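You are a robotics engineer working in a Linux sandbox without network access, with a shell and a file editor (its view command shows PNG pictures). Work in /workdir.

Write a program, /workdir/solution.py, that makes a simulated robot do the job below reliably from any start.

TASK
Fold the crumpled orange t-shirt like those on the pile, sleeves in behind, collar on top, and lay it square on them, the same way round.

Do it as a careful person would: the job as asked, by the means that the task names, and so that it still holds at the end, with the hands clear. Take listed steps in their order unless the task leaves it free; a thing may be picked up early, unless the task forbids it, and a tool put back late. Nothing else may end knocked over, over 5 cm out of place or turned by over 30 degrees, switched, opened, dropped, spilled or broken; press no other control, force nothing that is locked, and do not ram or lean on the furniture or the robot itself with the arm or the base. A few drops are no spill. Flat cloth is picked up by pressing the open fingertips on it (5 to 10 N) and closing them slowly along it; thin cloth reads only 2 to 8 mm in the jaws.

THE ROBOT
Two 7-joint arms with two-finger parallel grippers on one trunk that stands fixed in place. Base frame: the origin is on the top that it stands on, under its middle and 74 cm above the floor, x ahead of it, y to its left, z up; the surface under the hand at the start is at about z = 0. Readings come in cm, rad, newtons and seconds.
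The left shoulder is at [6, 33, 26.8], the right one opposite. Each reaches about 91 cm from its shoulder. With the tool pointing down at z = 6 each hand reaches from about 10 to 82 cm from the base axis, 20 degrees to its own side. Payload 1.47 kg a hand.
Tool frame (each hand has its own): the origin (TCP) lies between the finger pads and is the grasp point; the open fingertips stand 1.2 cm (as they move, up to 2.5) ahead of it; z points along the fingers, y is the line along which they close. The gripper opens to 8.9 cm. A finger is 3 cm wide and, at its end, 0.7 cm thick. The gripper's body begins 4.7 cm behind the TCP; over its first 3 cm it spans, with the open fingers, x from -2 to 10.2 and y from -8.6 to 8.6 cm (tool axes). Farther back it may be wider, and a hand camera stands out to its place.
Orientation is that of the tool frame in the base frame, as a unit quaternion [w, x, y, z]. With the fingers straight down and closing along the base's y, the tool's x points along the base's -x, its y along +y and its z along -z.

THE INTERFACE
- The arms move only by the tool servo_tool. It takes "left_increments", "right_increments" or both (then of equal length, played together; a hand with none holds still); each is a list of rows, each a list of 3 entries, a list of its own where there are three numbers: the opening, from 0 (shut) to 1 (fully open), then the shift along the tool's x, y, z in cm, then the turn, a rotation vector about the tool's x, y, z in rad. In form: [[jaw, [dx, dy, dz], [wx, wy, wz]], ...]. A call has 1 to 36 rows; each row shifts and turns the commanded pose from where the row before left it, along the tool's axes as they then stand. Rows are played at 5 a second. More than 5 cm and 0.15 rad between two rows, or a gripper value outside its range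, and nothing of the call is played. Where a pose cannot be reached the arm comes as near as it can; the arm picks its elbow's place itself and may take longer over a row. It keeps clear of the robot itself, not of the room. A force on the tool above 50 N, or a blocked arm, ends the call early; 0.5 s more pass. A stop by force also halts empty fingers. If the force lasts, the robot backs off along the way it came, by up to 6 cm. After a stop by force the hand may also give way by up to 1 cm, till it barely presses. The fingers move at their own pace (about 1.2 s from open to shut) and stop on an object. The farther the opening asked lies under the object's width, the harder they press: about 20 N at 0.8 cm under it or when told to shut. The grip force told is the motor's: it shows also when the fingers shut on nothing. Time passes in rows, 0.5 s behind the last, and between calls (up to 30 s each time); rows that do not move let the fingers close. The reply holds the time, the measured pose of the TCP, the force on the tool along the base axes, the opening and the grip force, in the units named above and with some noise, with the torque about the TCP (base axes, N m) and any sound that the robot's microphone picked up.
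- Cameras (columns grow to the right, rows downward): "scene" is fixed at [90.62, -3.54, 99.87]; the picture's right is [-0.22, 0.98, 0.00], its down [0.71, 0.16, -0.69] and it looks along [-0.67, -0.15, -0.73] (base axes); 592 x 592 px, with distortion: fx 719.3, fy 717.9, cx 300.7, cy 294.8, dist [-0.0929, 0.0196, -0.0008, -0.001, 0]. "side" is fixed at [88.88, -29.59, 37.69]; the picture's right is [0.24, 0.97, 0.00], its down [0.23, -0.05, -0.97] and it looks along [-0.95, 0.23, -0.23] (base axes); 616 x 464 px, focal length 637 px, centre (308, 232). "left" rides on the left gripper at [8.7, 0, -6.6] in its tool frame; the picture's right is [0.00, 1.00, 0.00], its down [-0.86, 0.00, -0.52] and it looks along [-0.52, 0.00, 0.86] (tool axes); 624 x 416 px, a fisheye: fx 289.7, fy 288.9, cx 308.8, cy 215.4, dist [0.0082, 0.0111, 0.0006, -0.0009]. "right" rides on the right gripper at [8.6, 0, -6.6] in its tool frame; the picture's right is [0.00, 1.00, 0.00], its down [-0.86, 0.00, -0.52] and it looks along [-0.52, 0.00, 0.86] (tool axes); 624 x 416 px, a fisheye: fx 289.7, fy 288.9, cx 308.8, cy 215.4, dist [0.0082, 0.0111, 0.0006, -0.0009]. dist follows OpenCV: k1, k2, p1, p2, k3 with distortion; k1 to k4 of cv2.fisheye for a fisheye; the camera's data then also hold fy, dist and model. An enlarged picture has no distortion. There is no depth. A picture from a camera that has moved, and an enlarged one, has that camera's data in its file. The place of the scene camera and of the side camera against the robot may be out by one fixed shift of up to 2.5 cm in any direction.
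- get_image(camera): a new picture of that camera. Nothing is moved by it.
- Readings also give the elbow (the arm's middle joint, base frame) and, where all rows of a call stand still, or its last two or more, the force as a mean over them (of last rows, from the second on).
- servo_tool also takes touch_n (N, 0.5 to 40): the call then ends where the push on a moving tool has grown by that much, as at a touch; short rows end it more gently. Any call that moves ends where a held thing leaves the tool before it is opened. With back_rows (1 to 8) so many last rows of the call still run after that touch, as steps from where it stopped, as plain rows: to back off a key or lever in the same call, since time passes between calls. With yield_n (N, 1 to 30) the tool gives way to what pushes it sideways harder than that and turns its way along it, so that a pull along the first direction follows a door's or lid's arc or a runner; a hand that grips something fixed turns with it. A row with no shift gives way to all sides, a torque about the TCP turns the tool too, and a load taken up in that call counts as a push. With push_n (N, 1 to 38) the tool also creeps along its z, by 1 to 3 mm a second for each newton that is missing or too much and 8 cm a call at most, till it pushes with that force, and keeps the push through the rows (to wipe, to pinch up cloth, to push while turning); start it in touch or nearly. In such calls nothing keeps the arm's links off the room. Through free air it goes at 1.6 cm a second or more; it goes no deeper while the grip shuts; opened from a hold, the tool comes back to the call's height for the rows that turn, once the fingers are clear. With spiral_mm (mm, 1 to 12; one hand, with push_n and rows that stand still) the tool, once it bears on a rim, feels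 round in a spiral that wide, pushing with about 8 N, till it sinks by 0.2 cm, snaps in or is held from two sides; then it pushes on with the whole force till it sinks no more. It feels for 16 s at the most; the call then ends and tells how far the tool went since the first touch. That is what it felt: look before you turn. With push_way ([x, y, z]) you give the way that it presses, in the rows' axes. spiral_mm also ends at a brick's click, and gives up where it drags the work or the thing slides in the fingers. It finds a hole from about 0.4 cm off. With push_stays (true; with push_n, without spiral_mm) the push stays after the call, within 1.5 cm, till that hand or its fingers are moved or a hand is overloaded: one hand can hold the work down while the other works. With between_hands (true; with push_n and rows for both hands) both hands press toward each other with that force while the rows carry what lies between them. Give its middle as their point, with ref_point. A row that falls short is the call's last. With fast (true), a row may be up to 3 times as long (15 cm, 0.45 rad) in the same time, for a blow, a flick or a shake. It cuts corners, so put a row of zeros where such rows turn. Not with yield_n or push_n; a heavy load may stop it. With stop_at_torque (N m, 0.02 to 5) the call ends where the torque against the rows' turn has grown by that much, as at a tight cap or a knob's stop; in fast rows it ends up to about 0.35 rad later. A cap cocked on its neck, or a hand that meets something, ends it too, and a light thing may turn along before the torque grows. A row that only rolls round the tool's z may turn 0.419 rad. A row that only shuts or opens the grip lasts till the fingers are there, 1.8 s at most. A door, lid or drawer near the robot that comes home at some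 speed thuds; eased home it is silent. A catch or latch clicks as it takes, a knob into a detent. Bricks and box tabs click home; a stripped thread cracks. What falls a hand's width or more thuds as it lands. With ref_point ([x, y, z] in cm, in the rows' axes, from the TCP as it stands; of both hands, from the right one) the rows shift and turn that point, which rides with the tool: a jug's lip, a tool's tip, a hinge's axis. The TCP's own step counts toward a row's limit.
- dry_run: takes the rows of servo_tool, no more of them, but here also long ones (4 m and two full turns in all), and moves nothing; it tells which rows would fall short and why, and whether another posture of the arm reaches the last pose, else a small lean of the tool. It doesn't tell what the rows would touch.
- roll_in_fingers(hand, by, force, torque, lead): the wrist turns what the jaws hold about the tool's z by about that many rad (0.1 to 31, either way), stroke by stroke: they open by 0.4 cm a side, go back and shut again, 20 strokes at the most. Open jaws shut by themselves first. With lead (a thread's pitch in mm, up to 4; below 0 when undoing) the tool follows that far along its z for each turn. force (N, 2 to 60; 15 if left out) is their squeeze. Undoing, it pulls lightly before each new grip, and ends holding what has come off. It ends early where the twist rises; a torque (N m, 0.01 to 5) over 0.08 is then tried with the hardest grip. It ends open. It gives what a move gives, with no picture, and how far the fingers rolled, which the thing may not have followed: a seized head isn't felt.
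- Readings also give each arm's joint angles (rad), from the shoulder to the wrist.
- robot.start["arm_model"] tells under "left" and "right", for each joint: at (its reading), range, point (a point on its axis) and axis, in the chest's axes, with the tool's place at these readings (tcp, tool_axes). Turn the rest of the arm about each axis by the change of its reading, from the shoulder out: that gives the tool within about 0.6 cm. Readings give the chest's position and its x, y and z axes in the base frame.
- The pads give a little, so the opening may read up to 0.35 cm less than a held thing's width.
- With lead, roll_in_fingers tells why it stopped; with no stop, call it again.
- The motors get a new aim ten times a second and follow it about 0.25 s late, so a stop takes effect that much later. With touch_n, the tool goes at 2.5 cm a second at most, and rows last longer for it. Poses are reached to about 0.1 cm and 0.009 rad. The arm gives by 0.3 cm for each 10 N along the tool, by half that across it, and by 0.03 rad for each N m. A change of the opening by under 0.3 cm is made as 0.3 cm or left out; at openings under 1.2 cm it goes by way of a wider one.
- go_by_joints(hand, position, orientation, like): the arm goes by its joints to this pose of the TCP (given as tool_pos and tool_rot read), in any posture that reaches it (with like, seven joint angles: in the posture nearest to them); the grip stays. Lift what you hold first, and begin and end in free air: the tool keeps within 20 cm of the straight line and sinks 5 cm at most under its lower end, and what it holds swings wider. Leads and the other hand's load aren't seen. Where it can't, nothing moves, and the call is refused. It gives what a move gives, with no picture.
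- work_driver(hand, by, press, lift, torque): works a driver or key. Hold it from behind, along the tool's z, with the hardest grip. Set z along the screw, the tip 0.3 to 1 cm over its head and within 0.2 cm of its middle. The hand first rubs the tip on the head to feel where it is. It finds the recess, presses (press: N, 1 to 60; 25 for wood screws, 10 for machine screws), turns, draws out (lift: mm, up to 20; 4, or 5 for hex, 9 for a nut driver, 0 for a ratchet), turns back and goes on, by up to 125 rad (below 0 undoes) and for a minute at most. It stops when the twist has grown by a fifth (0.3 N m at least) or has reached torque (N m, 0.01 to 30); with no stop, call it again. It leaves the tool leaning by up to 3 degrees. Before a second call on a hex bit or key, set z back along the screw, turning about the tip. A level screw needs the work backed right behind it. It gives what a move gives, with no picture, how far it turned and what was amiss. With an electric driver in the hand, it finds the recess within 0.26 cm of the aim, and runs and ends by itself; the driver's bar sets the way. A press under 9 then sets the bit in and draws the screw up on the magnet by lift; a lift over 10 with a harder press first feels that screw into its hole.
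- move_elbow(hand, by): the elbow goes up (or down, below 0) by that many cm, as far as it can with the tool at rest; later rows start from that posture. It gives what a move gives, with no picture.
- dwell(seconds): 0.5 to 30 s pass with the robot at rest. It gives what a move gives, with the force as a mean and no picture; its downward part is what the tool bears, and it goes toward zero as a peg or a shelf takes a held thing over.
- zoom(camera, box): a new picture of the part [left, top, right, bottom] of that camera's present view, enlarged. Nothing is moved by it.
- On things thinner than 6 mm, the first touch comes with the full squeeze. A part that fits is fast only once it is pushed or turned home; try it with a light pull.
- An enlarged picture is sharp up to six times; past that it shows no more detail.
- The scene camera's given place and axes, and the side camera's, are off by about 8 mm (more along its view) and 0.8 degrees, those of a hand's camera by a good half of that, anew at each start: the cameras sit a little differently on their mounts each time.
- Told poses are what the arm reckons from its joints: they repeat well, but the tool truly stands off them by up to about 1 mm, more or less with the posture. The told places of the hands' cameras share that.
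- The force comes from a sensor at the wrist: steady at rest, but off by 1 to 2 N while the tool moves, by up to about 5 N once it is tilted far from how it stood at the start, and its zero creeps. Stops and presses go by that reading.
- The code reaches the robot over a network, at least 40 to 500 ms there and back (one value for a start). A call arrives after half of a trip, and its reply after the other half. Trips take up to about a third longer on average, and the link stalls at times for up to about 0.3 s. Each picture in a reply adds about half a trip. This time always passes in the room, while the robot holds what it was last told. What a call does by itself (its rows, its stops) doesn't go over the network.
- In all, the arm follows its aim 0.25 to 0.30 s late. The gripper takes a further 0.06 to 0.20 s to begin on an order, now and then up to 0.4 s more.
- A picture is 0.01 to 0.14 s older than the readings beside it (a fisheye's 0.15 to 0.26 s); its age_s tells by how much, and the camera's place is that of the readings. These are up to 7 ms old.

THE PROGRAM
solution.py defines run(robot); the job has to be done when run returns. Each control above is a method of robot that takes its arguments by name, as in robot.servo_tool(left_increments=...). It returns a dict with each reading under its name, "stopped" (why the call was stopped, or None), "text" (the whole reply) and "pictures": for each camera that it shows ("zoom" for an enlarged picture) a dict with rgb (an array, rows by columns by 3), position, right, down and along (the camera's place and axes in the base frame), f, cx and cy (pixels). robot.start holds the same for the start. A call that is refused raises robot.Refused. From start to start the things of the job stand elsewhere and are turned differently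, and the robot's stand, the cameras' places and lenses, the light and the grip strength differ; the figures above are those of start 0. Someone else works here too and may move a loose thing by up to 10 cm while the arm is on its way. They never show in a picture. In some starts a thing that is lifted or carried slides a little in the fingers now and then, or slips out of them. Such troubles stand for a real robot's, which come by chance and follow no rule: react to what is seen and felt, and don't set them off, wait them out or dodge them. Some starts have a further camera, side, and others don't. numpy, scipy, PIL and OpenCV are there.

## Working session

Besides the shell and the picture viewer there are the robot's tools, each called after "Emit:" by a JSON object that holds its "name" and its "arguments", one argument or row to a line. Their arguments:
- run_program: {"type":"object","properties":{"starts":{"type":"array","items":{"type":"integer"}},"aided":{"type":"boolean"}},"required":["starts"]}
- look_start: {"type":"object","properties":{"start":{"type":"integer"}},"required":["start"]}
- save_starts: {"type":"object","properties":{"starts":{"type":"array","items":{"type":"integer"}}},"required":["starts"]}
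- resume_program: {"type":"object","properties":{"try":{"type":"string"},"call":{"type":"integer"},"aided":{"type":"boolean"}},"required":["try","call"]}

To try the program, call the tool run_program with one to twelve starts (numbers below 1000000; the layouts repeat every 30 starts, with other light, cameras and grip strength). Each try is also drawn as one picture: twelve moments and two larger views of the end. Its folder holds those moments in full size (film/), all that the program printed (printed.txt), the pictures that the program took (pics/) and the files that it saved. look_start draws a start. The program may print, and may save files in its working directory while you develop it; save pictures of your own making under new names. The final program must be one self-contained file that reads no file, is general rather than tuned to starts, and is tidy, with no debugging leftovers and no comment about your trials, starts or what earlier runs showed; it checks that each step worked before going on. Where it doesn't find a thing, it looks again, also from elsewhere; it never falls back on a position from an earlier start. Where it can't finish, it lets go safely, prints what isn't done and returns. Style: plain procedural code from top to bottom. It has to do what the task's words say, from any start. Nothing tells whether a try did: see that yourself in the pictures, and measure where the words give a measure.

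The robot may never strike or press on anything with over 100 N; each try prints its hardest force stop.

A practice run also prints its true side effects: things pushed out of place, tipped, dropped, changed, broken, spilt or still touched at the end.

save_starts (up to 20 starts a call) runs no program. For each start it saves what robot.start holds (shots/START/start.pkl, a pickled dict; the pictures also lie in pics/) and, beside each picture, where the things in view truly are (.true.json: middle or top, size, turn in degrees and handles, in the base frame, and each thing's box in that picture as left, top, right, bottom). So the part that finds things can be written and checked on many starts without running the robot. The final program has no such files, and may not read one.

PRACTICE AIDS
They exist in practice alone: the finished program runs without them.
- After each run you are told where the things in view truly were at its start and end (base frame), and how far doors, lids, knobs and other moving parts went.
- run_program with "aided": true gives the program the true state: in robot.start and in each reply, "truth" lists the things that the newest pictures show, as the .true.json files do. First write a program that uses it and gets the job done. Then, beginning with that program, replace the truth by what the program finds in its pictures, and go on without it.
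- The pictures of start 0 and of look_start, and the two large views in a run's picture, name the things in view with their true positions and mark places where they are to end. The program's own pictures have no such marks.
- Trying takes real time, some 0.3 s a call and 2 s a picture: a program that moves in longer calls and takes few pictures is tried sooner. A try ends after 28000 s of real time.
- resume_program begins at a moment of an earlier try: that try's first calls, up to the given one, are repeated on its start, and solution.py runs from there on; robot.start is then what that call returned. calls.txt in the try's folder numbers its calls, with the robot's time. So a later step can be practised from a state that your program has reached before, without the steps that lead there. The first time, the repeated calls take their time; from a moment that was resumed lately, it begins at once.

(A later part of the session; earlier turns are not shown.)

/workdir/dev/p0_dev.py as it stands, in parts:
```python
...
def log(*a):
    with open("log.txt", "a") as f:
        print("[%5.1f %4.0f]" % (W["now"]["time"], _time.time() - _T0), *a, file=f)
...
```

```bash
cd /workdir; ls runs runs/007_start7 | head -80; grep -v "^\[.*\]     " runs/007_start7/log.txt | cut -c1-420
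```

```text
runs:
003_start0
004_start0
004_start27
004_start28
004_start3
005_start12
006_start0
006_start10
006_start19
006_start2
006_start20
006_start21
006_start23
006_start27
006_start3
006_start6
006_start7
006_start8
007_start0
007_start12
007_start13
007_start14
007_start20
007_start23
007_start27
007_start3
007_start4
007_start5
007_start6
007_start7

runs/007_start7:
calls.txt
film
film.png
log.txt
pics
printed.txt
solution.py
v01_pile.png
v02_open.png
v03_open.png
v04_open.png
v05_open.png
v06_open.png
v07_open.png
v08_open.png
v09_open.png
[  5.0    8]   back 3.1 it0 bend 0.0 
[  9.5   24] end 50.25 False
[  9.5   24]   pile look 4.8 it0 bend 0.0  [32. 41. 37. 30. 14.  8.  1.]
[ 16.5   40] pile {'middle': array([30.46409225, 32.5080719 ]), 'along': array([-0.99971667, -0.02380278]), 'width': 20.500213623046875, 'length': 22.981651306152344, 'fill': 0.9137629358815258, 'top': np.float64(3.199928904773033), 'mark': array([34.4456579 , 31.92850779]), 'rough': {'middle': array([30.34846709, 31.77675999]), 'along': array([-0.99931483, -0.03701166]), 'width': 21.3, 'length': 23.6}}
[ 16.5   41]   back 5.0 it0 bend 0.0 
[ 18.1   48] LOOK 2 open area 337 print 10 cost 1.98 [3.  2.3 1.1 1.3 2.1 0.7] {'middle': [19.88, -9.63], 'along': [0.71, 0.71], 'width': 21.11, 'length': 22.52, 'fill': 0.71} {'own_corners': [[25.3, -7.3, 0.6], [22.1, -11.6, 0.2], [19.0, -5.4, 0.1], [17.7, -23.3, 0.7]], 'neck': [15.1, -12.1, 0.2], 'top_z': 8.0, 'lies_open': 0.2, 'centre': [19.5, -8.8, 2.6]}
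[ 18.1   48] near fold [0. 0.] 0.0 [-20.  -24.7 -20.  -23.2 -20.  -24.7] [-0.0, -0.0, -0.0, -0.0, -0.0, -0.0, -0.0, -0.0, -0.0, -0.0, -0.0, -0.0, -0.0, -0.0, -0.0, -0.0, -0.0, -0.0, -0.0]
[ 18.1   49]   plan ['right'] room 2.0 cost 2.2 it8 bend 2.1 Ljoints 2.0@6 tilts [4]
[ 18.1   49]   plan ['right'] room 2.0 cost 2.0 it0 bend 0.0 Ljoints 2.0@6 tilts [0]
[ 18.1   50]   plan ['right'] room 2.0 cost 2.0 it5 bend 0.0 Ljoints 2.0@6 tilts [0]
[ 18.1   51]   plan ['right'] room 2.0 cost 2.0 it0 bend 0.0 Ljoints 2.0@6 tilts [0]
[ 18.1   51]   plan ['left'] room 3.5 cost 0.1 it0 bend 0.0  tilts [0]
[ 39.3  573]   back 3.6 it0 bend 0.0 
[ 42.9  592] LOOK 3 open area 422 print 0 cost 1.79 [1.3 1.7 2.  2.  2.  2. ] {'middle': [32.92, -14.55], 'along': [0.25, 0.97], 'width': 17.94, 'length': 34.39, 'fill': 0.69} {'own_corners': [[41.7, 1.2, 4.1], [39.0, -15.8, 4.2], [33.2, -13.4, 5.4], [33.0, -1.1, 0.1]], 'neck': [29.5, -2.8, 1.6], 'top_z': 6.2, 'lies_open': 0.24, 'centre': [35.1, -14.0, 2.0]}
[ 42.9  592] near fold [-13.2   6.7] 6.6 [-20.  -24.7 -20.  -23.2 -20.  -24.7] [-10.1, -15.7, -15.9, -15.1, -12.5, -5.1, -0.0, -0.0, -0.0, -0.0, -0.0, -0.0, -0.0, -0.0, -0.0, -0.0, -0.0, -0.0, -0.0]
[ 42.9  592]   plan ['left', 'right'] room 2.8 cost 0.4 it0 bend 0.0  tilts [0, 0]
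[ 57.7 1024] stretched 32.239224855829 {'own_corners': [[56.0, 19.5, 48.6], [57.7, -1.0, 48.4], [50.7, -14.8, 33.7], [57.1, 19.8, 39.9]], 'neck': [54.6, 10.7, 39.6], 'top_z': 50.8, 'lies_open': 0.13, 'centre': [55.9, 0.6, 43.7]}
[ 57.7 1024]   plan lay 4.3 it0 bend 0.0 
[ 63.9 1186]   back 2.9 it0 bend 0.0 
[ 66.8 1202] LOOK 4 open area 433 print 0 cost 1.84 [3.  2.3 3.  0.5 0.8 1.8] {'middle': [20.77, -0.01], 'along': [0.06, 1.0], 'width': 17.66, 'length': 38.83, 'fill': 0.63} {'own_corners': [[18.3, 19.0, 4.1], [29.8, -8.5, 1.0], [21.1, -16.0, 0.1], [19.1, 19.6, 0.2]], 'neck': [17.3, 10.9, 0.2], 'top_z': 6.0, 'lies_open': 0.26, 'centre': [18.4, 0.5, 1.7]}
[ 66.8 1202] near fold [0. 0.] 0.0 [-20.  -24.7 -20.  -23.2 -20.  -24.7] [-0.0, -0.0, -0.0, -0.0, -0.0, -0.0, -0.0, -0.0, -0.0, -0.0, -0.0, -0.0, -0.0, -0.0, -0.0, -0.0, -0.0, -0.0, -0.0]
[ 66.8 1203]   plan ['left', 'right'] room 2.7 cost 1.1 it2 bend 1.4  tilts [0, 9]
[ 83.8 1538] stretched 26.063572019107294 {'own_corners': [[52.1, 19.3, 35.8], [61.0, 0.5, 45.8], [57.9, -12.1, 43.7], [58.7, 17.3, 26.2]], 'neck': [52.3, -5.2, 24.9], 'top_z': 51.1, 'lies_open': 0.14, 'centre': [55.8, 0.5, 40.6]}
[ 83.8 1538]   plan lay 2.6 it0 bend 0.0 
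[ 89.9 1720]   back 3.0 it2 bend 0.3 
[ 94.2 1745] LOOK 5 open area 559 print 9 cost 1.90 [1.5 0.4 3.  3.  3.  3. ] {'middle': [23.19, 1.48], 'along': [0.02, 1.0], 'width': 21.2, 'length': 36.6, 'fill': 0.72} {'own_corners': [[18.9, 21.1, 0.2], [26.7, -1.5, 4.0], [21.5, -11.9, 2.1], [32.4, 17.8, 0.8]], 'neck': [27.3, -6.7, 0.2], 'top_z': 6.7, 'lies_open': 0.33, 'centre': [20.7, 0.5, 1.7]}
[ 94.2 1745] near fold [-1.8 -1.5] 2.2 [-20.  -24.7  -8.8 -11.7  -0.4 -17.9] [-0.0, -0.0, -0.0, -0.4, -1.8, -2.6, -3.1, -3.7, -3.9, -3.8, -3.4, -2.8, -2.0, -2.4, -2.0, -0.0, -0.0, -0.0, -0.0]
[ 94.2 1745]   plan ['left', 'right'] room 2.7 cost 1.0 it1 bend 0.8  tilts [0, 9]
[111.4 2379] stretched 40.8526358207159 {'own_corners': [[53.9, -0.7, 22.3], [59.3, -5.1, 46.5], [57.6, -19.3, 44.9], [56.3, 22.8, 46.6]], 'neck': [57.3, 0.8, 32.8], 'top_z': 52.1, 'lies_open': 0.17, 'centre': [55.3, -3.7, 43.2]}
[111.4 2379]   plan lay 3.8 it0 bend 0.0 
[117.5 2556]   back 4.4 it0 bend 0.0 
[122.0 2600] LOOK 6 open area 566 print 0 cost 1.82 [2.4 1.5 0.5 1.6 2.7 1.8] {'middle': [21.49, -4.32], 'along': [0.18, 0.98], 'width': 22.42, 'length': 44.88, 'fill': 0.56} {'own_corners': [[29.7, -4.8, 0.2], [15.0, -7.4, 3.4], [21.4, -22.5, 0.4], [16.0, 18.6, 0.8]], 'neck': [28.9, -3.0, 1.7], 'top_z': 5.0, 'lies_open': 0.38, 'centre': [18.2, -7.4, 1.3]}
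[122.0 2600] near fold [-0.1 -0.4] 1.7 [-20.  -24.7 -20.  -23.2 -10.   -3.2] [-0.0, -0.0, -0.0, -0.0, -0.0, -0.0, -0.0, -0.0, -0.0, -0.0, -0.8, -2.0, -1.4, -0.1, -0.0, -0.0, -0.0, -0.0, -0.0]
[122.0 2600]   plan ['left', 'right'] room 2.7 cost 2.4 it3 bend 4.1  tilts [12, 25]
[140.9 3012] stretched 42.804854543611725 {'own_corners': [[53.3, -3.0, 23.0], [52.1, -14.6, 41.8], [57.2, -24.1, 28.5], [55.8, 22.9, 47.6]], 'neck': [56.3, 2.7, 31.5], 'top_z': 51.8, 'lies_open': 0.14, 'centre': [55.7, -6.4, 41.0]}
[140.9 3013]   plan lay 4.0 it0 bend 0.0 
[146.9 3167]   back 3.0 it0 bend 0.0 
[150.6 3201] LOOK 7 open area 763 print 87 cost 1.47 [3.  2.  1.6 0.5 0.5 0.3] {'middle': [22.91, -6.17], 'along': [0.18, 0.98], 'width': 24.89, 'length': 47.32, 'fill': 0.65} {'own_corners': [[30.3, -7.3, 0.1], [14.6, -19.0, 0.1], [30.3, -28.4, 0.1], [16.1, 18.5, 2.0]], 'neck': [30.7, -1.3, 0.2], 'top_z': 4.1, 'lies_open': 0.44, 'centre': [20.4, -9.6, 1.1]}
[150.6 3201] near fold [  7.5 -19.7] 9.0 [-20.  -24.7 -20.  -23.2 -18.9   0. ] [-0.0, -0.0, -0.0, -0.0, -0.0, -0.0, -0.0, -0.0, -0.0, -0.0, -0.0, -0.6, -3.2, -6.4, -9.3, -13.2, -19.0, -21.0, -25.0]
[150.6 3202]   plan ['left', 'right'] room 2.7 cost 1.1 it2 bend 1.9  tilts [8, 8]
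[172.7 3473] stretched 49.69517845044865 {'own_corners': [[55.3, 12.9, 15.2], [55.5, -19.0, 13.8], [56.3, -31.3, 46.9], [55.8, 23.7, 48.1]], 'neck': [59.8, -2.8, 41.2], 'top_z': 49.5, 'lies_open': 0.16, 'centre': [55.9, -4.0, 37.1]}
[172.7 3473]   plan lay 4.0 it0 bend 0.0 
[178.6 3548]   back 4.2 it0 bend 0.0 
[182.0 3558] LOOK 8 open area 1001 print 0 cost 1.66 [0.6 0.4 3.  2.7 2.8 3. ] {'middle': [27.11, -7.77], 'along': [-0.07, 1.0], 'width': 30.1, 'length': 53.68, 'fill': 0.62} {'own_corners': [[39.1, 8.7, 0.2], [39.3, -22.7, 0.8], [17.3, -34.1, 0.4], [16.0, 18.0, 1.8]], 'neck': [24.2, -7.0, 0.6], 'top_z': 3.5, 'lies_open': 0.6, 'centre': [22.8, -8.1, 0.9]}
[182.0 3558] near fold [-14.4  -3.7] 6.1 [  7.9  -5.1  -0.2  -9.4   0.  -11.3] [-12.5, -12.6, -12.9, -13.0, -9.6, -9.1, -9.2, -9.3, -9.4, -9.4, -10.8, -12.4, -12.4, -12.3, -12.1, -11.7, -0.0, -0.0, -0.0]
[182.0 3558]   plan ['left', 'right'] room 2.5 cost 1.6 it1 bend 2.0  tilts [7, 0]
[206.7 3914] stretched 50.32438704822255 {'own_corners': [[60.5, -7.1, 28.2], [57.8, -30.4, 46.6], [54.6, -13.6, 16.4], [56.2, 25.7, 47.0]], 'neck': [50.1, 5.3, 34.1], 'top_z': 49.7, 'lies_open': 0.2, 'centre': [55.6, -2.5, 38.1]}
[206.7 3914]   plan lay 4.0 it0 bend 0.0 
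[212.8 4003]   back 2.5 it0 bend 0.0 
[218.2 4020] LOOK 9 open area 679 print 14 cost 1.28 [3.  1.2 0.8 0.3 0.8 2. ] {'middle': [27.04, -9.04], 'along': [-0.01, 1.0], 'width': 26.02, 'length': 54.5, 'fill': 0.48} {'own_corners': [[35.3, -11.8, 1.2], [18.6, -35.3, 0.2], [40.0, -17.7, 0.1], [17.6, 18.1, 0.8]], 'neck': [24.2, -2.6, 1.2], 'top_z': 4.0, 'lies_open': 0.4, 'centre': [22.8, -8.1, 1.2]}
[218.2 4020] near fold [ 2.9 -7.5] 3.5 [-20.  -24.7 -20.  -23.2 -16.3  -2.3] [-0.0, -0.0, -0.0, -0.0, -0.0, -0.0, -0.0, -0.0, -0.0, -0.0, -0.0, -0.0, -1.2, -2.6, -3.8, -5.2, -6.7, -8.2, -9.6]
[218.2 4020]   plan ['left', 'right'] room 2.9 cost 0.6 it2 bend 1.2  tilts [6, 0]
[236.5 4224] stretched 46.59538713178799 {'own_corners': [[56.4, 15.2, 14.7], [56.8, -17.2, 13.5], [56.2, -26.4, 46.3], [57.6, 23.7, 46.1]], 'neck': [56.3, 0.8, 38.9], 'top_z': 49.2, 'lies_open': 0.13, 'centre': [55.6, -0.5, 36.5]}
[236.5 4224]   plan lay 4.5 it0 bend 0.0 
[242.6 4289]   back 3.8 it0 bend 0.0 
```

```bash
cd /workdir; cat > dev/sum.py <<'E'
import sys,re,glob,ast,numpy as np
run=sys.argv[1]; starts=sys.argv[2:]
def tr(l):
    m=re.search(r"\{'own_corners.*\}",l)
    if not m: return ""
    t=ast.literal_eval(m.group(0))
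    return " ".join("%s(%d,%d,%d)"%(n,*np.round(c)) for n,c in zip(["H0","H1","S1","S0"],t['own_corners']))+" N(%d,%d,%d)"%tuple(np.round(t['neck']))
for d in sorted(glob.glob('runs/%s_start*'%run),key=lambda s:int(s.split('start')[1])):
    s=d.split('start')[1]
    if starts and s not in starts: continue
    print("==",s)
    for l in open(d+'/log.txt'):
        if 'LOOK' in l:
            m=re.search(r"LOOK (\d+) (\w+) area (\d+) print (\d+) cost ([\d.]+)",l)
            print(" L%s %s a%s p%s c%s"%m.groups(),tr(l))
        elif 'stretched' in l:
            print("     w%.1f"%float(l.split('stretched')[1].split()[0]),tr(l))
        elif '] hanging' in l or "] near {" in l or 'over pile' in l:
            print("    ",l[13:20],tr(l))
        elif '!!' in l and 'touch' not in l: print("    ",l[:130].rstrip())
E
python3 dev/sum.py 007 4 13 14 20 23 27 12
```

```text
== 4
 L2 open a356 p21 c1.99 H0(7,-12,1) H1(12,-9,0) S1(13,-16,0) S0(19,1,1) N(18,-10,0)
 L3 open a634 p0 c1.86 H0(31,6,0) H1(33,19,2) S1(33,12,2) S0(44,-9,0) N(40,4,1)
     [ 70.8  982]     !! stopped in row 11 (right hand): the force on the tool changed by as much as was asked; the commanded pose now
     w41.7 H0(55,7,22) H1(50,14,40) S1(49,6,39) S0(53,-24,47) N(50,-6,44)
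 L4 open a531 p0 c1.52 H0(34,9,0) H1(12,15,0) S1(17,8,0) S0(16,-21,1) N(12,-5,2)
     [102.1 1585]     !! stopped in row 14 (right hand): the force on the tool changed by as much as was asked; the commanded pose now
     w39.1 H0(54,21,46) H1(58,24,18) S1(52,-4,4) S0(53,-22,46) N(55,-19,26)
 L5 open a1321 p0 c1.15 H0(18,20,1) H1(39,23,0) S1(53,-4,0) S0(18,-20,3) N(31,-19,0)
     [130.0 2017]     !! stopped in row 6 (left hand): the force on the tool changed by as much as was asked; the commanded pose now li
     w35.6 H0(57,17,16) H1(54,20,42) S1(55,-18,50) S0(54,-10,2) N(53,-22,26)
     hanging H0(57,17,16) H1(54,20,42) S1(55,-18,50) S0(54,-9,2) N(53,-22,26)
     near {' H0(40,18,0) H1(16,18,3) S1(10,-16,7) S0(50,-11,0) N(27,-19,0)
 L6 open a1069 p37 c1.33 H0(40,19,0) H1(18,18,1) S1(26,-16,1) S0(50,-11,0) N(30,-19,0)
     [165.9 2722]     !! stopped in row 18 (right hand): the force on the tool changed by as much as was asked; the commanded pose now
     w51.6 H0(54,28,47) H1(51,8,27) S1(56,-21,42) S0(56,3,20) N(54,-21,35)
 L7 open a777 p69 c1.34 H0(16,26,0) H1(27,8,0) S1(23,-20,1) S0(39,3,0) N(24,-20,0)
     [197.3 3186]     !! stopped in row 10 (right hand): the force on the tool changed by as much as was asked; the commanded pose now
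     w46.1 H0(53,25,47) H1(54,18,26) S1(51,-18,18) S0(56,-8,32) N(53,-26,46)
 L8 open a911 p0 c1.50 H0(17,25,1) H1(33,17,1) S1(35,-18,0) S0(31,-8,1) N(16,-26,0)
     [235.2 3560]     !! stopped in row 10 (right hand): the force on the tool changed by as much as was asked; the commanded pose now
     w50.6 H0(53,28,47) H1(54,13,29) S1(55,-23,35) S0(56,-8,40) N(52,-22,40)
 L9 open a636 p0 c1.44 H0(18,27,1) H1(30,13,0) S1(24,-23,1) S0(26,-9,1) N(18,-22,0)
     [269.1 3970]     !! stopped in row 8 (left hand): the force on the tool changed by as much as was asked; the commanded pose now li
     w40.8 H0(54,24,47) H1(54,12,29) S1(52,-20,25) S0(57,-13,37) N(54,-25,40)
== 12
 L2 open a360 p18 c1.97 H0(11,-16,1) H1(13,-11,0) S1(18,-16,0) S0(14,1,1) N(20,-9,0)
 L3 open a402 p0 c1.67 H0(35,-10,1) H1(39,-4,2) S1(40,-3,0) S0(35,-26,4) N(44,-5,4)
 L4 open a575 p54 c1.59 H0(35,-22,0) H1(37,-3,0) S1(31,25,0) S0(32,2,0) N(34,26,3)
     [ 93.1 1294]     !! stopped in row 12 (left hand): the force on the tool changed by as much as was asked; the commanded pose now l
     w51.7 H0(50,-27,46) H1(50,-6,26) S1(51,27,43) S0(49,4,27) N(49,24,48)
 L5 open a550 p0 c1.95 H0(17,-26,0) H1(28,-7,0) S1(18,28,1) S0(27,5,0) N(14,23,3)
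     [127.2 1801]     !! stopped in row 8 (right hand): the force on the tool changed by as much as was asked; the commanded pose now l
     w42.9 H0(50,-22,46) H1(50,-10,24) S1(54,24,27) S0(50,8,30) N(48,28,47)
 L6 open a668 p0 c1.01 H0(18,-22,0) H1(32,-10,0) S1(30,25,2) S0(27,8,0) N(16,28,3)
     [158.1 2317]     !! stopped in row 11 (left hand): the force on the tool changed by as much as was asked; the commanded pose now l
     w39.4 H0(51,-18,13) H1(50,-21,41) S1(50,20,49) S0(48,6,3) N(49,22,25)
 L7 open a1300 p0 c1.60 H0(36,-21,0) H1(16,-18,0) S1(18,21,2) S0(46,2,0) N(31,20,0)
     [191.7 2831]     !! stopped in row 13 (left hand): the force on the tool changed by as much as was asked; the commanded pose now l
     w52.2 H0(50,-27,46) H1(47,-7,31) S1(50,27,48) S0(51,-6,19) N(52,18,33)
 L8 open a810 p0 c1.59 H0(16,-25,0) H1(24,-7,0) S1(17,27,2) S0(36,-6,0) N(26,19,0)
     [225.9 3269]     !! stopped in row 12 (right hand): the force on the tool changed by as much as was asked; the commanded pose now
     w46.6 H0(50,-24,46) H1(49,-17,25) S1(46,18,19) S0(52,8,32) N(49,26,45)
 L9 open a937 p6 c1.52 H0(16,-23,0) H1(31,-17,1) S1(31,18,0) S0(28,8,1) N(15,25,0)
     [261.1 3678]     !! stopped in row 11 (left hand): the force on the tool changed by as much as was asked; the commanded pose now l
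     w50.5 H0(49,-27,46) H1(52,-12,27) S1(50,24,37) S0(52,9,44) N(48,21,40)
== 13
 L2 open a353 p11 c2.07 H0(25,-1,1) H1(22,-6,0) S1(18,0,0) S0(19,-18,1) N(15,-7,0)
 L3 open a615 p0 c1.82 H0(38,1,0) H1(35,18,0) S1(34,16,0) S0(34,-18,0) N(35,3,0)
     [ 58.5  942]     !! stopped in row 10 (left hand): the force on the tool changed by as much as was asked; the commanded pose now l
     w45.3 H0(59,-3,25) H1(59,25,32) S1(56,24,30) S0(56,-26,47) N(57,-2,30)
 L4 open a702 p0 c1.66 H0(36,-3,0) H1(30,25,1) S1(26,24,0) S0(16,-23,2) N(29,-2,0)
     [ 87.7 1381]     !! stopped in row 12 (right hand): the force on the tool changed by as much as was asked; the commanded pose now
     w51.7 H0(59,4,30) H1(58,28,46) S1(56,26,46) S0(56,-28,47) N(58,-1,39)
 L5 open a579 p0 c1.21 H0(32,5,0) H1(18,27,0) S1(16,25,2) S0(17,-27,1) N(22,0,0)
     [115.4 2052]     !! stopped in row 8 (right hand): the force on the tool changed by as much as was asked; the commanded pose now l
     w45.8 H0(59,0,32) H1(57,23,45) S1(56,23,47) S0(58,-30,44) N(58,-4,40)
 L6 open a561 p0 c1.37 H0(33,0,0) H1(18,23,0) S1(16,22,2) S0(18,-29,1) N(23,-4,0)
     [145.3 2674]     !! stopped in row 13 (left hand): the force on the tool changed by as much as was asked; the commanded pose now l
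     w37.0 H0(57,21,46) H1(59,23,19) S1(58,-6,4) S0(57,-20,46) N(58,-19,28)
 L7 open a1314 p0 c1.16 H0(17,20,1) H1(39,24,1) S1(54,-6,-5) S0(17,-20,1) N(33,-20,1)
     [173.4 3167]     !! stopped in row 13 (left hand): the force on the tool changed by as much as was asked; the commanded pose now l
     w51.7 H0(53,6,30) H1(56,29,47) S1(59,9,18) S0(57,-28,46) N(59,-16,30)
 L8 open a946 p0 c0.96 H0(23,7,0) H1(16,28,2) S1(43,9,1) S0(15,-27,1) N(31,-16,0)
     [201.5 3496]     !! stopped in row 12 (left hand): the force on the tool changed by as much as was asked; the commanded pose now l
     w51.0 H0(53,11,26) H1(55,27,46) S1(58,-1,27) S0(56,-23,27) N(58,-24,43)
 L9 open a763 p0 c1.60 H0(29,12,0) H1(18,26,1) S1(34,-1,1) S0(30,-23,0) N(19,-24,1)
     [234.8 3958]     !! stopped in row 9 (left hand): the force on the tool changed by as much as was asked; the commanded pose now li
     w49.1 H0(56,9,31) H1(56,27,46) S1(59,-8,35) S0(56,-27,46) N(54,-23,40)
== 14
 L2 open a351 p11 c1.98 H0(26,1,1) H1(23,-3,0) S1(20,4,0) S0(18,-14,1) N(16,-2,0)
 L3 open a492 p0 c1.69 H0(42,3,3) H1(38,-15,5) S1(34,-13,4) S0(34,5,0) N(29,-2,1)
     [ 57.7 1114]     !! stopped in row 9 (left hand): the force on the tool changed by as much as was asked; the commanded pose now li
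     w35.0 H0(56,18,50) H1(56,-3,50) S1(54,-18,32) S0(56,22,40) N(56,10,38)
 L4 open a523 p0 c1.70 H0(23,16,2) H1(24,-4,3) S1(24,-18,0) S0(16,21,0) N(21,10,0)
     [ 88.0 1751]     !! stopped in row 8 (left hand): the force on the tool changed by as much as was asked; the commanded pose now li
     w28.8 H0(53,14,31) H1(52,-4,43) S1(57,-16,41) S0(60,18,30) N(56,-1,25)
 L5 open a692 p66 c1.74 H0(17,16,0) H1(13,-4,0) S1(20,-17,0) S0(30,20,0) N(31,0,0)
     [114.1 2403]     !! stopped in row 13 (right hand): the force on the tool changed by as much as was asked; the commanded pose now
     w44.1 H0(54,-1,22) H1(52,-20,37) S1(58,-20,29) S0(57,24,46) N(57,6,34)
 L6 open a668 p46 c1.84 H0(34,-1,0) H1(17,-18,0) S1(28,-21,0) S0(18,24,0) N(27,5,0)
     [139.1 2951]     !! stopped in row 13 (right hand): the force on the tool changed by as much as was asked; the commanded pose now
     w48.3 H0(57,16,16) H1(56,-16,16) S1(56,-26,47) S0(58,26,46) N(58,2,41)
 L7 open a1040 p0 c1.67 H0(39,18,0) H1(40,-15,0) S1(18,-26,1) S0(16,25,2) N(23,2,1)
     [173.1 3444]     !! stopped in row 15 (right hand): the force on the tool changed by as much as was asked; the commanded pose now
     w52.3 H0(58,30,47) H1(59,2,28) S1(58,-27,46) S0(57,10,15) N(52,-14,28)
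 L8 open a805 p7 c0.98 H0(17,28,1) H1(33,2,1) S1(18,-26,1) S0(41,9,0) N(28,-15,0)
     [203.6 3822]     !! stopped in row 10 (left hand): the force on the tool changed by as much as was asked; the commanded pose now l
     w46.1 H0(58,26,46) H1(59,-4,35) S1(55,-26,32) S0(59,-2,25) N(58,-22,41)
 L9 open a701 p30 c1.00 H0(16,25,0) H1(29,-2,1) S1(23,-27,1) S0(37,-1,0) N(21,-22,1)
     [229.8 4105]     !! stopped in row 10 (left hand): the force on the tool changed by as much as was asked; the commanded pose now l
     w46.2 H0(59,26,47) H1(60,-5,42) S1(54,-18,17) S0(59,-8,32) N(57,-26,44)
== 20
 L2 open a342 p0 c2.06 H0(18,-20,1) H1(21,-16,0) S1(25,-21,0) S0(25,-3,1) N(28,-14,0)
 L3 open a565 p0 c1.66 H0(27,-8,0) H1(33,12,4) S1(49,13,1) S0(41,-10,0) N(44,-3,2)
     [ 60.4  860]     !! stopped in row 11 (left hand): the force on the tool changed by as much as was asked; the commanded pose now l
     w39.0 H0(58,6,17) H1(53,17,37) S1(60,16,32) S0(59,-22,40) N(61,-11,41)
 L4 open a647 p0 c1.42 H0(40,7,0) H1(20,16,0) S1(29,17,1) S0(23,-21,0) N(24,-10,1)
     [ 86.8 1293]     !! stopped in row 13 (right hand): the force on the tool changed by as much as was asked; the commanded pose now
     w42.6 H0(60,14,34) H1(62,18,31) S1(58,24,48) S0(58,-23,46) N(57,-4,48)
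 L5 open a938 p0 c1.67 H0(30,14,4) H1(33,21,0) S1(13,24,2) S0(18,-20,1) N(9,-2,0)
     [114.4 1781]     !! stopped in row 16 (right hand): the force on the tool changed by as much as was asked; the commanded pose now
     w44.1 H0(56,16,38) H1(56,19,33) S1(60,4,10) S0(58,-21,47) N(61,-18,28)
 L6 open a1082 p0 c0.99 H0(22,21,0) H1(27,24,1) S1(50,6,0) S0(13,-11,1) N(30,-13,0)
     [140.9 2279]     !! stopped in row 10 (right hand): the force on the tool changed by as much as was asked; the commanded pose now
     w38.5 H0(57,17,19) H1(59,17,39) S1(58,-21,51) S0(54,-3,4) N(56,-18,25)
     hanging H0(57,17,19) H1(59,17,39) S1(58,-21,51) S0(54,-3,4) N(55,-18,25)
     near {' H0(35,19,1) H1(18,15,3) S1(11,-17,9) S0(52,-3,0) N(31,-20,0)
 L7 open a1117 p62 c1.53 H0(35,19,1) H1(20,15,1) S1(29,-17,2) S0(52,-3,0) N(32,-20,0)
     [173.1 2860]     !! stopped in row 16 (right hand): the force on the tool changed by as much as was asked; the commanded pose now
     w48.7 H0(57,25,42) H1(54,12,31) S1(61,-18,44) S0(60,4,22) N(58,-20,36)
 L8 open a766 p0 c1.96 H0(19,26,0) H1(28,12,0) S1(22,-17,2) S0(38,4,0) N(24,-19,0)
     [207.4 3370]     !! stopped in row 10 (left hand): the force on the tool changed by as much as was asked; the commanded pose now l
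     w43.5 H0(60,24,45) H1(57,17,27) S1(55,-16,18) S0(61,-6,34) N(58,-24,45)
 L9 open a1019 p0 c1.42 H0(20,24,1) H1(34,18,0) S1(38,-16,0) S0(30,-6,2) N(18,-24,0)
     [240.4 3763]     !! stopped in row 11 (right hand): the force on the tool changed by as much as was asked; the commanded pose now
     w44.7 H0(56,17,25) H1(58,25,44) S1(62,-5,24) S0(57,-19,34) N(60,-22,45)
== 23
 L2 open a338 p12 c1.93 H0(28,-1,1) H1(25,-6,0) S1(21,0,0) S0(23,-18,1) N(18,-7,0)
 L3 open a454 p0 c1.78 H0(41,1,3) H1(45,-16,1) S1(32,-14,5) S0(38,0,0) N(29,-6,0)
 L4 open a469 p0 c1.85 H0(33,18,2) H1(44,-4,0) S1(33,-22,0) S0(38,14,0) N(28,-3,1)
     [ 82.9 1515]     !! stopped in row 14 (left hand): the force on the tool changed by as much as was asked; the commanded pose now l
     w42.8 H0(56,25,48) H1(61,4,30) S1(57,-23,45) S0(59,21,44) N(55,4,38)
 L5 open a532 p0 c1.83 H0(15,19,1) H1(32,0,0) S1(16,-27,0) S0(19,16,0) N(20,0,0)
     [110.3 2259]     !! stopped in row 9 (left hand): the force on the tool changed by as much as was asked; the commanded pose now li
     w40.6 H0(56,26,37) H1(61,9,35) S1(57,-22,45) S0(58,21,32) N(58,0,32)
 L6 open a563 p0 c1.90 H0(21,21,3) H1(30,6,0) S1(17,-25,0) S0(27,19,1) N(30,-3,0)
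     [138.2 2943]     !! stopped in row 12 (right hand): the force on the tool changed by as much as was asked; the commanded pose now
     w47.0 H0(56,13,16) H1(56,-20,18) S1(57,-29,46) S0(58,23,47) N(60,-2,40)
 L7 open a855 p0 c1.64 H0(38,10,1) H1(37,-24,1) S1(17,-32,0) S0(18,19,0) N(25,-6,1)
     [153.8 3119]     !! right hand out of reach, approached as far as the arm can: row 3 (row 3: the arm would meet the robot's body;
     [155.4 3129]     !! right hand out of reach, approached as far as the arm can: row 5 (row 5: the arm would meet the robot's body;
 L8 open a852 p0 c1.64 H0(38,10,1) H1(37,-24,1) S1(17,-32,0) S0(18,19,0) N(25,-6,1)
     [163.7 3157]     !! right hand out of reach, approached as far as the arm can: row 3 (row 3: the arm would meet the robot's body;
     [179.2 3410]     !! stopped in row 15 (left hand): the force on the tool changed by as much as was asked; the commanded pose now l
     w50.9 H0(57,26,48) H1(59,0,28) S1(57,-30,44) S0(56,8,15) N(53,-17,28)
 L9 open a807 p8 c0.91 H0(14,20,2) H1(32,-7,1) S1(18,-32,0) S0(41,0,1) N(27,-24,0)
     [204.2 3742]     !! stopped in row 6 (left hand): the force on the tool changed by as much as was asked; the commanded pose now li
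     w35.5 H0(59,20,43) H1(58,21,18) S1(58,-10,2) S0(57,-18,50) N(59,-20,25)
     hanging H0(59,20,43) H1(59,20,18) S1(58,-9,2) S0(57,-18,50) N(59,-20,25)
     near {' H0(12,18,2) H1(29,21,0) S1(51,-11,0) S0(6,-16,9) N(25,-23,0)
== 27
 L2 open a332 p11 c1.78 H0(36,-6,1) H1(34,-11,0) S1(29,-6,0) S0(33,-24,1) N(27,-14,0)
 L3 open a405 p0 c1.76 H0(40,1,3) H1(31,-16,5) S1(34,-14,5) S0(36,-2,0) N(30,-6,1)
     [ 67.3 1097]     !! stopped in row 10 (right hand): the force on the tool changed by as much as was asked; the commanded pose now
     w32.8 H0(56,18,46) H1(53,-13,37) S1(55,-17,29) S0(60,16,40) N(55,8,37)
 L4 open a482 p0 c1.92 H0(14,16,2) H1(14,-12,0) S1(26,-17,0) S0(22,19,2) N(21,8,0)
     [ 97.8 1797]     !! stopped in row 16 (right hand): the force on the tool changed by as much as was asked; the commanded pose now
     w42.0 H0(55,19,16) H1(56,-14,15) S1(56,-23,47) S0(58,23,48) N(57,4,41)
 L5 open a884 p0 c1.66 H0(36,15,0) H1(40,-17,0) S1(17,-26,1) S0(20,19,2) N(19,1,1)
     [133.2 2585]     !! stopped in row 15 (left hand): the force on the tool changed by as much as was asked; the commanded pose now l
     w50.5 H0(57,26,45) H1(60,2,25) S1(57,-29,46) S0(57,10,17) N(52,-14,30)
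 L6 open a716 p0 c1.03 H0(18,19,0) H1(36,-4,2) S1(18,-34,1) S0(40,4,0) N(26,-20,0)
     [165.5 3229]     !! stopped in row 14 (right hand): the force on the tool changed by as much as was asked; the commanded pose now
     w48.4 H0(56,15,14) H1(55,-18,16) S1(58,-26,46) S0(57,24,47) N(57,-3,39)
 L7 open a909 p0 c1.66 H0(40,10,0) H1(38,-25,1) S1(18,-31,1) S0(18,17,0) N(21,-9,1)
     [203.6 3690]     !! stopped in row 16 (right hand): the force on the tool changed by as much as was asked; the commanded pose now
     w51.8 H0(59,-4,28) H1(57,-30,48) S1(56,-12,16) S0(57,25,47) N(51,10,29)
 L8 open a793 p0 c1.17 H0(34,-10,1) H1(17,-35,1) S1(40,-17,0) S0(18,18,0) N(26,4,0)
     [239.8 4075]     !! stopped in row 15 (right hand): the force on the tool changed by as much as was asked; the commanded pose now
     w48.1 H0(57,16,16) H1(57,-17,13) S1(57,-27,47) S0(57,23,46) N(57,0,39)
 L9 open a944 p0 c1.60 H0(39,12,0) H1(42,-23,0) S1(16,-31,1) S0(16,19,2) N(19,-5,1)
     w53.9 H0(57,27,48) H1(58,-1,28) S1(57,-31,46) S0(56,6,16) N(52,-18,29)
```

```bash
cd /workdir; cat dev/rows.py dev/mont.py; ls runs/007_start4/pics | head -50; which gcc g++ cc clang tcc; python3 -c "import numba" ; python3 - <<'E'
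import cv2,numpy as np
L=[('4','05'),('13','07'),('20','06'),('12','07'),('4','06'),('20','07'),('14','07'),('27','09'),('14','08')]
ims=[]
for s,k in L:
    im=cv2.imread('runs/007_start%s/v%s_open.png'%(s,k)); im=cv2.resize(im,None,fx=1.6,fy=1.6,interpolation=cv2.INTER_CUBIC)
    cv2.putText(im,s+'/'+k,(5,20),0,0.6,(255,0,0),2); ims.append(im)
cv2.imwrite('dev/a.png',np.vstack([np.hstack(ims[i:i+3]) for i in (0,3,6)]))
E
```

```text
"""One row of kept pictures per try: rows.py RUN scale [starts...]"""
import sys,glob,cv2,numpy as np
run=sys.argv[1]; sc=float(sys.argv[2]); only=[int(a) for a in sys.argv[3:]]; rows=[]
num=lambda d:int(d.split('start')[-1].split('_')[0])
for d in sorted(glob.glob(f'/workdir/runs/{run}_*'),key=num):
    if only and num(d) not in only: continue
    fs=sorted(glob.glob(d+'/v*.png')); fs=[f for i,f in enumerate(fs) if not(i==0 and 'pile' in f)]
    ims=[]
    for f in fs:
        im=cv2.imread(f); im=cv2.copyMakeBorder(im,0,250-im.shape[0],0,290-im.shape[1],0)
        im=cv2.resize(im,None,fx=sc,fy=sc,interpolation=cv2.INTER_AREA); cv2.putText(im,'%d %s'%(num(d),f.split('/')[-1][1:-4]),(2,11),0,0.42,(255,0,0),1); ims.append(im)
    n=int(2000/(290*sc))
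    rows+=[np.hstack(ims[i:i+n]) for i in range(0,len(ims),n)]
w=max(r.shape[1] for r in rows)
cv2.imwrite('/workdir/dev/a.png',np.vstack([cv2.copyMakeBorder(r,0,0,0,w-r.shape[1],0) for r in rows]))
import pickle, json, numpy as np, cv2
for cam in ['scene','left','right']:
    ims=[]
    for s in range(30):
        d=pickle.load(open(f'shots/{s}/start.pkl','rb'))
        im=d['pictures'][cam]['rgb'][:,:,::-1]
        im=cv2.resize(im,(320,320) if cam=='scene' else (320,214),interpolation=cv2.INTER_AREA).copy()
        cv2.putText(im,str(s),(5,20),0,0.7,(0,0,255),2)
        ims.append(im)
    cv2.imwrite(f'dev/m_{cam}.png',np.vstack([np.hstack(ims[i*6:i*6+6]) for i in range(5)]))
for s in range(30):
    d=pickle.load(open(f'shots/{s}/start.pkl','rb'))
    T={}
    for c in d['pictures']:
        for t in json.load(open(f'shots/{s}/pics/000_{c}.true.json'))['things']:
            T[(t['name'],tuple(t['centre']))]=t
    print(s, list(d['pictures']), d['pictures']['scene']['position'], d['pictures']['scene']['rgb'].shape, d['pictures']['scene']['f'], 'sh',d['arm_model']['left']['point'][0], d['chest position'])
    for k,t in T.items(): print('    ',t['name'],t['centre'],t.get('size'),t.get('yaw'),t.get('lies_open'))
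000_left.json
000_left.png
000_right.json
000_right.png
000_scene.json
000_scene.png
000_side.json
000_side.png
006_left.json
006_left.png
007_right.json
007_right.png
011_right.json
011_right.png
014_right.json
014_right.png
017_left.json
017_left.png
018_right.json
018_right.png
031_left.json
031_left.png
032_right.json
032_right.png
042_scene.json
042_scene.png
049_left.json
049_left.png
050_right.json
050_right.png
060_scene.json
060_scene.png
066_left.json
066_left.png
067_right.json
067_right.png
076_scene.json
076_scene.png
077_scene.json
077_scene.png
079_scene.json
079_scene.png
084_left.json
084_left.png
085_right.json
085_right.png
093_scene.json
093_scene.png
099_left.json
099_left.pngwhich: no gcc in (/usr/local/sbin:/usr/local/bin:/usr/sbin:/usr/bin:/sbin:/bin)
which: no g++ in (/usr/local/sbin:/usr/local/bin:/usr/sbin:/usr/bin:/sbin:/bin)
which: no cc in (/usr/local/sbin:/usr/local/bin:/usr/sbin:/usr/bin:/sbin:/bin)
which: no clang in (/usr/local/sbin:/usr/local/bin:/usr/sbin:/usr/bin:/sbin:/bin)
which: no tcc in (/usr/local/sbin:/usr/local/bin:/usr/sbin:/usr/bin:/sbin:/bin)
Traceback (most recent call last):
  File "<string>", line 1, in <module>
    import numba
ModuleNotFoundError: No module named 'numba'
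```

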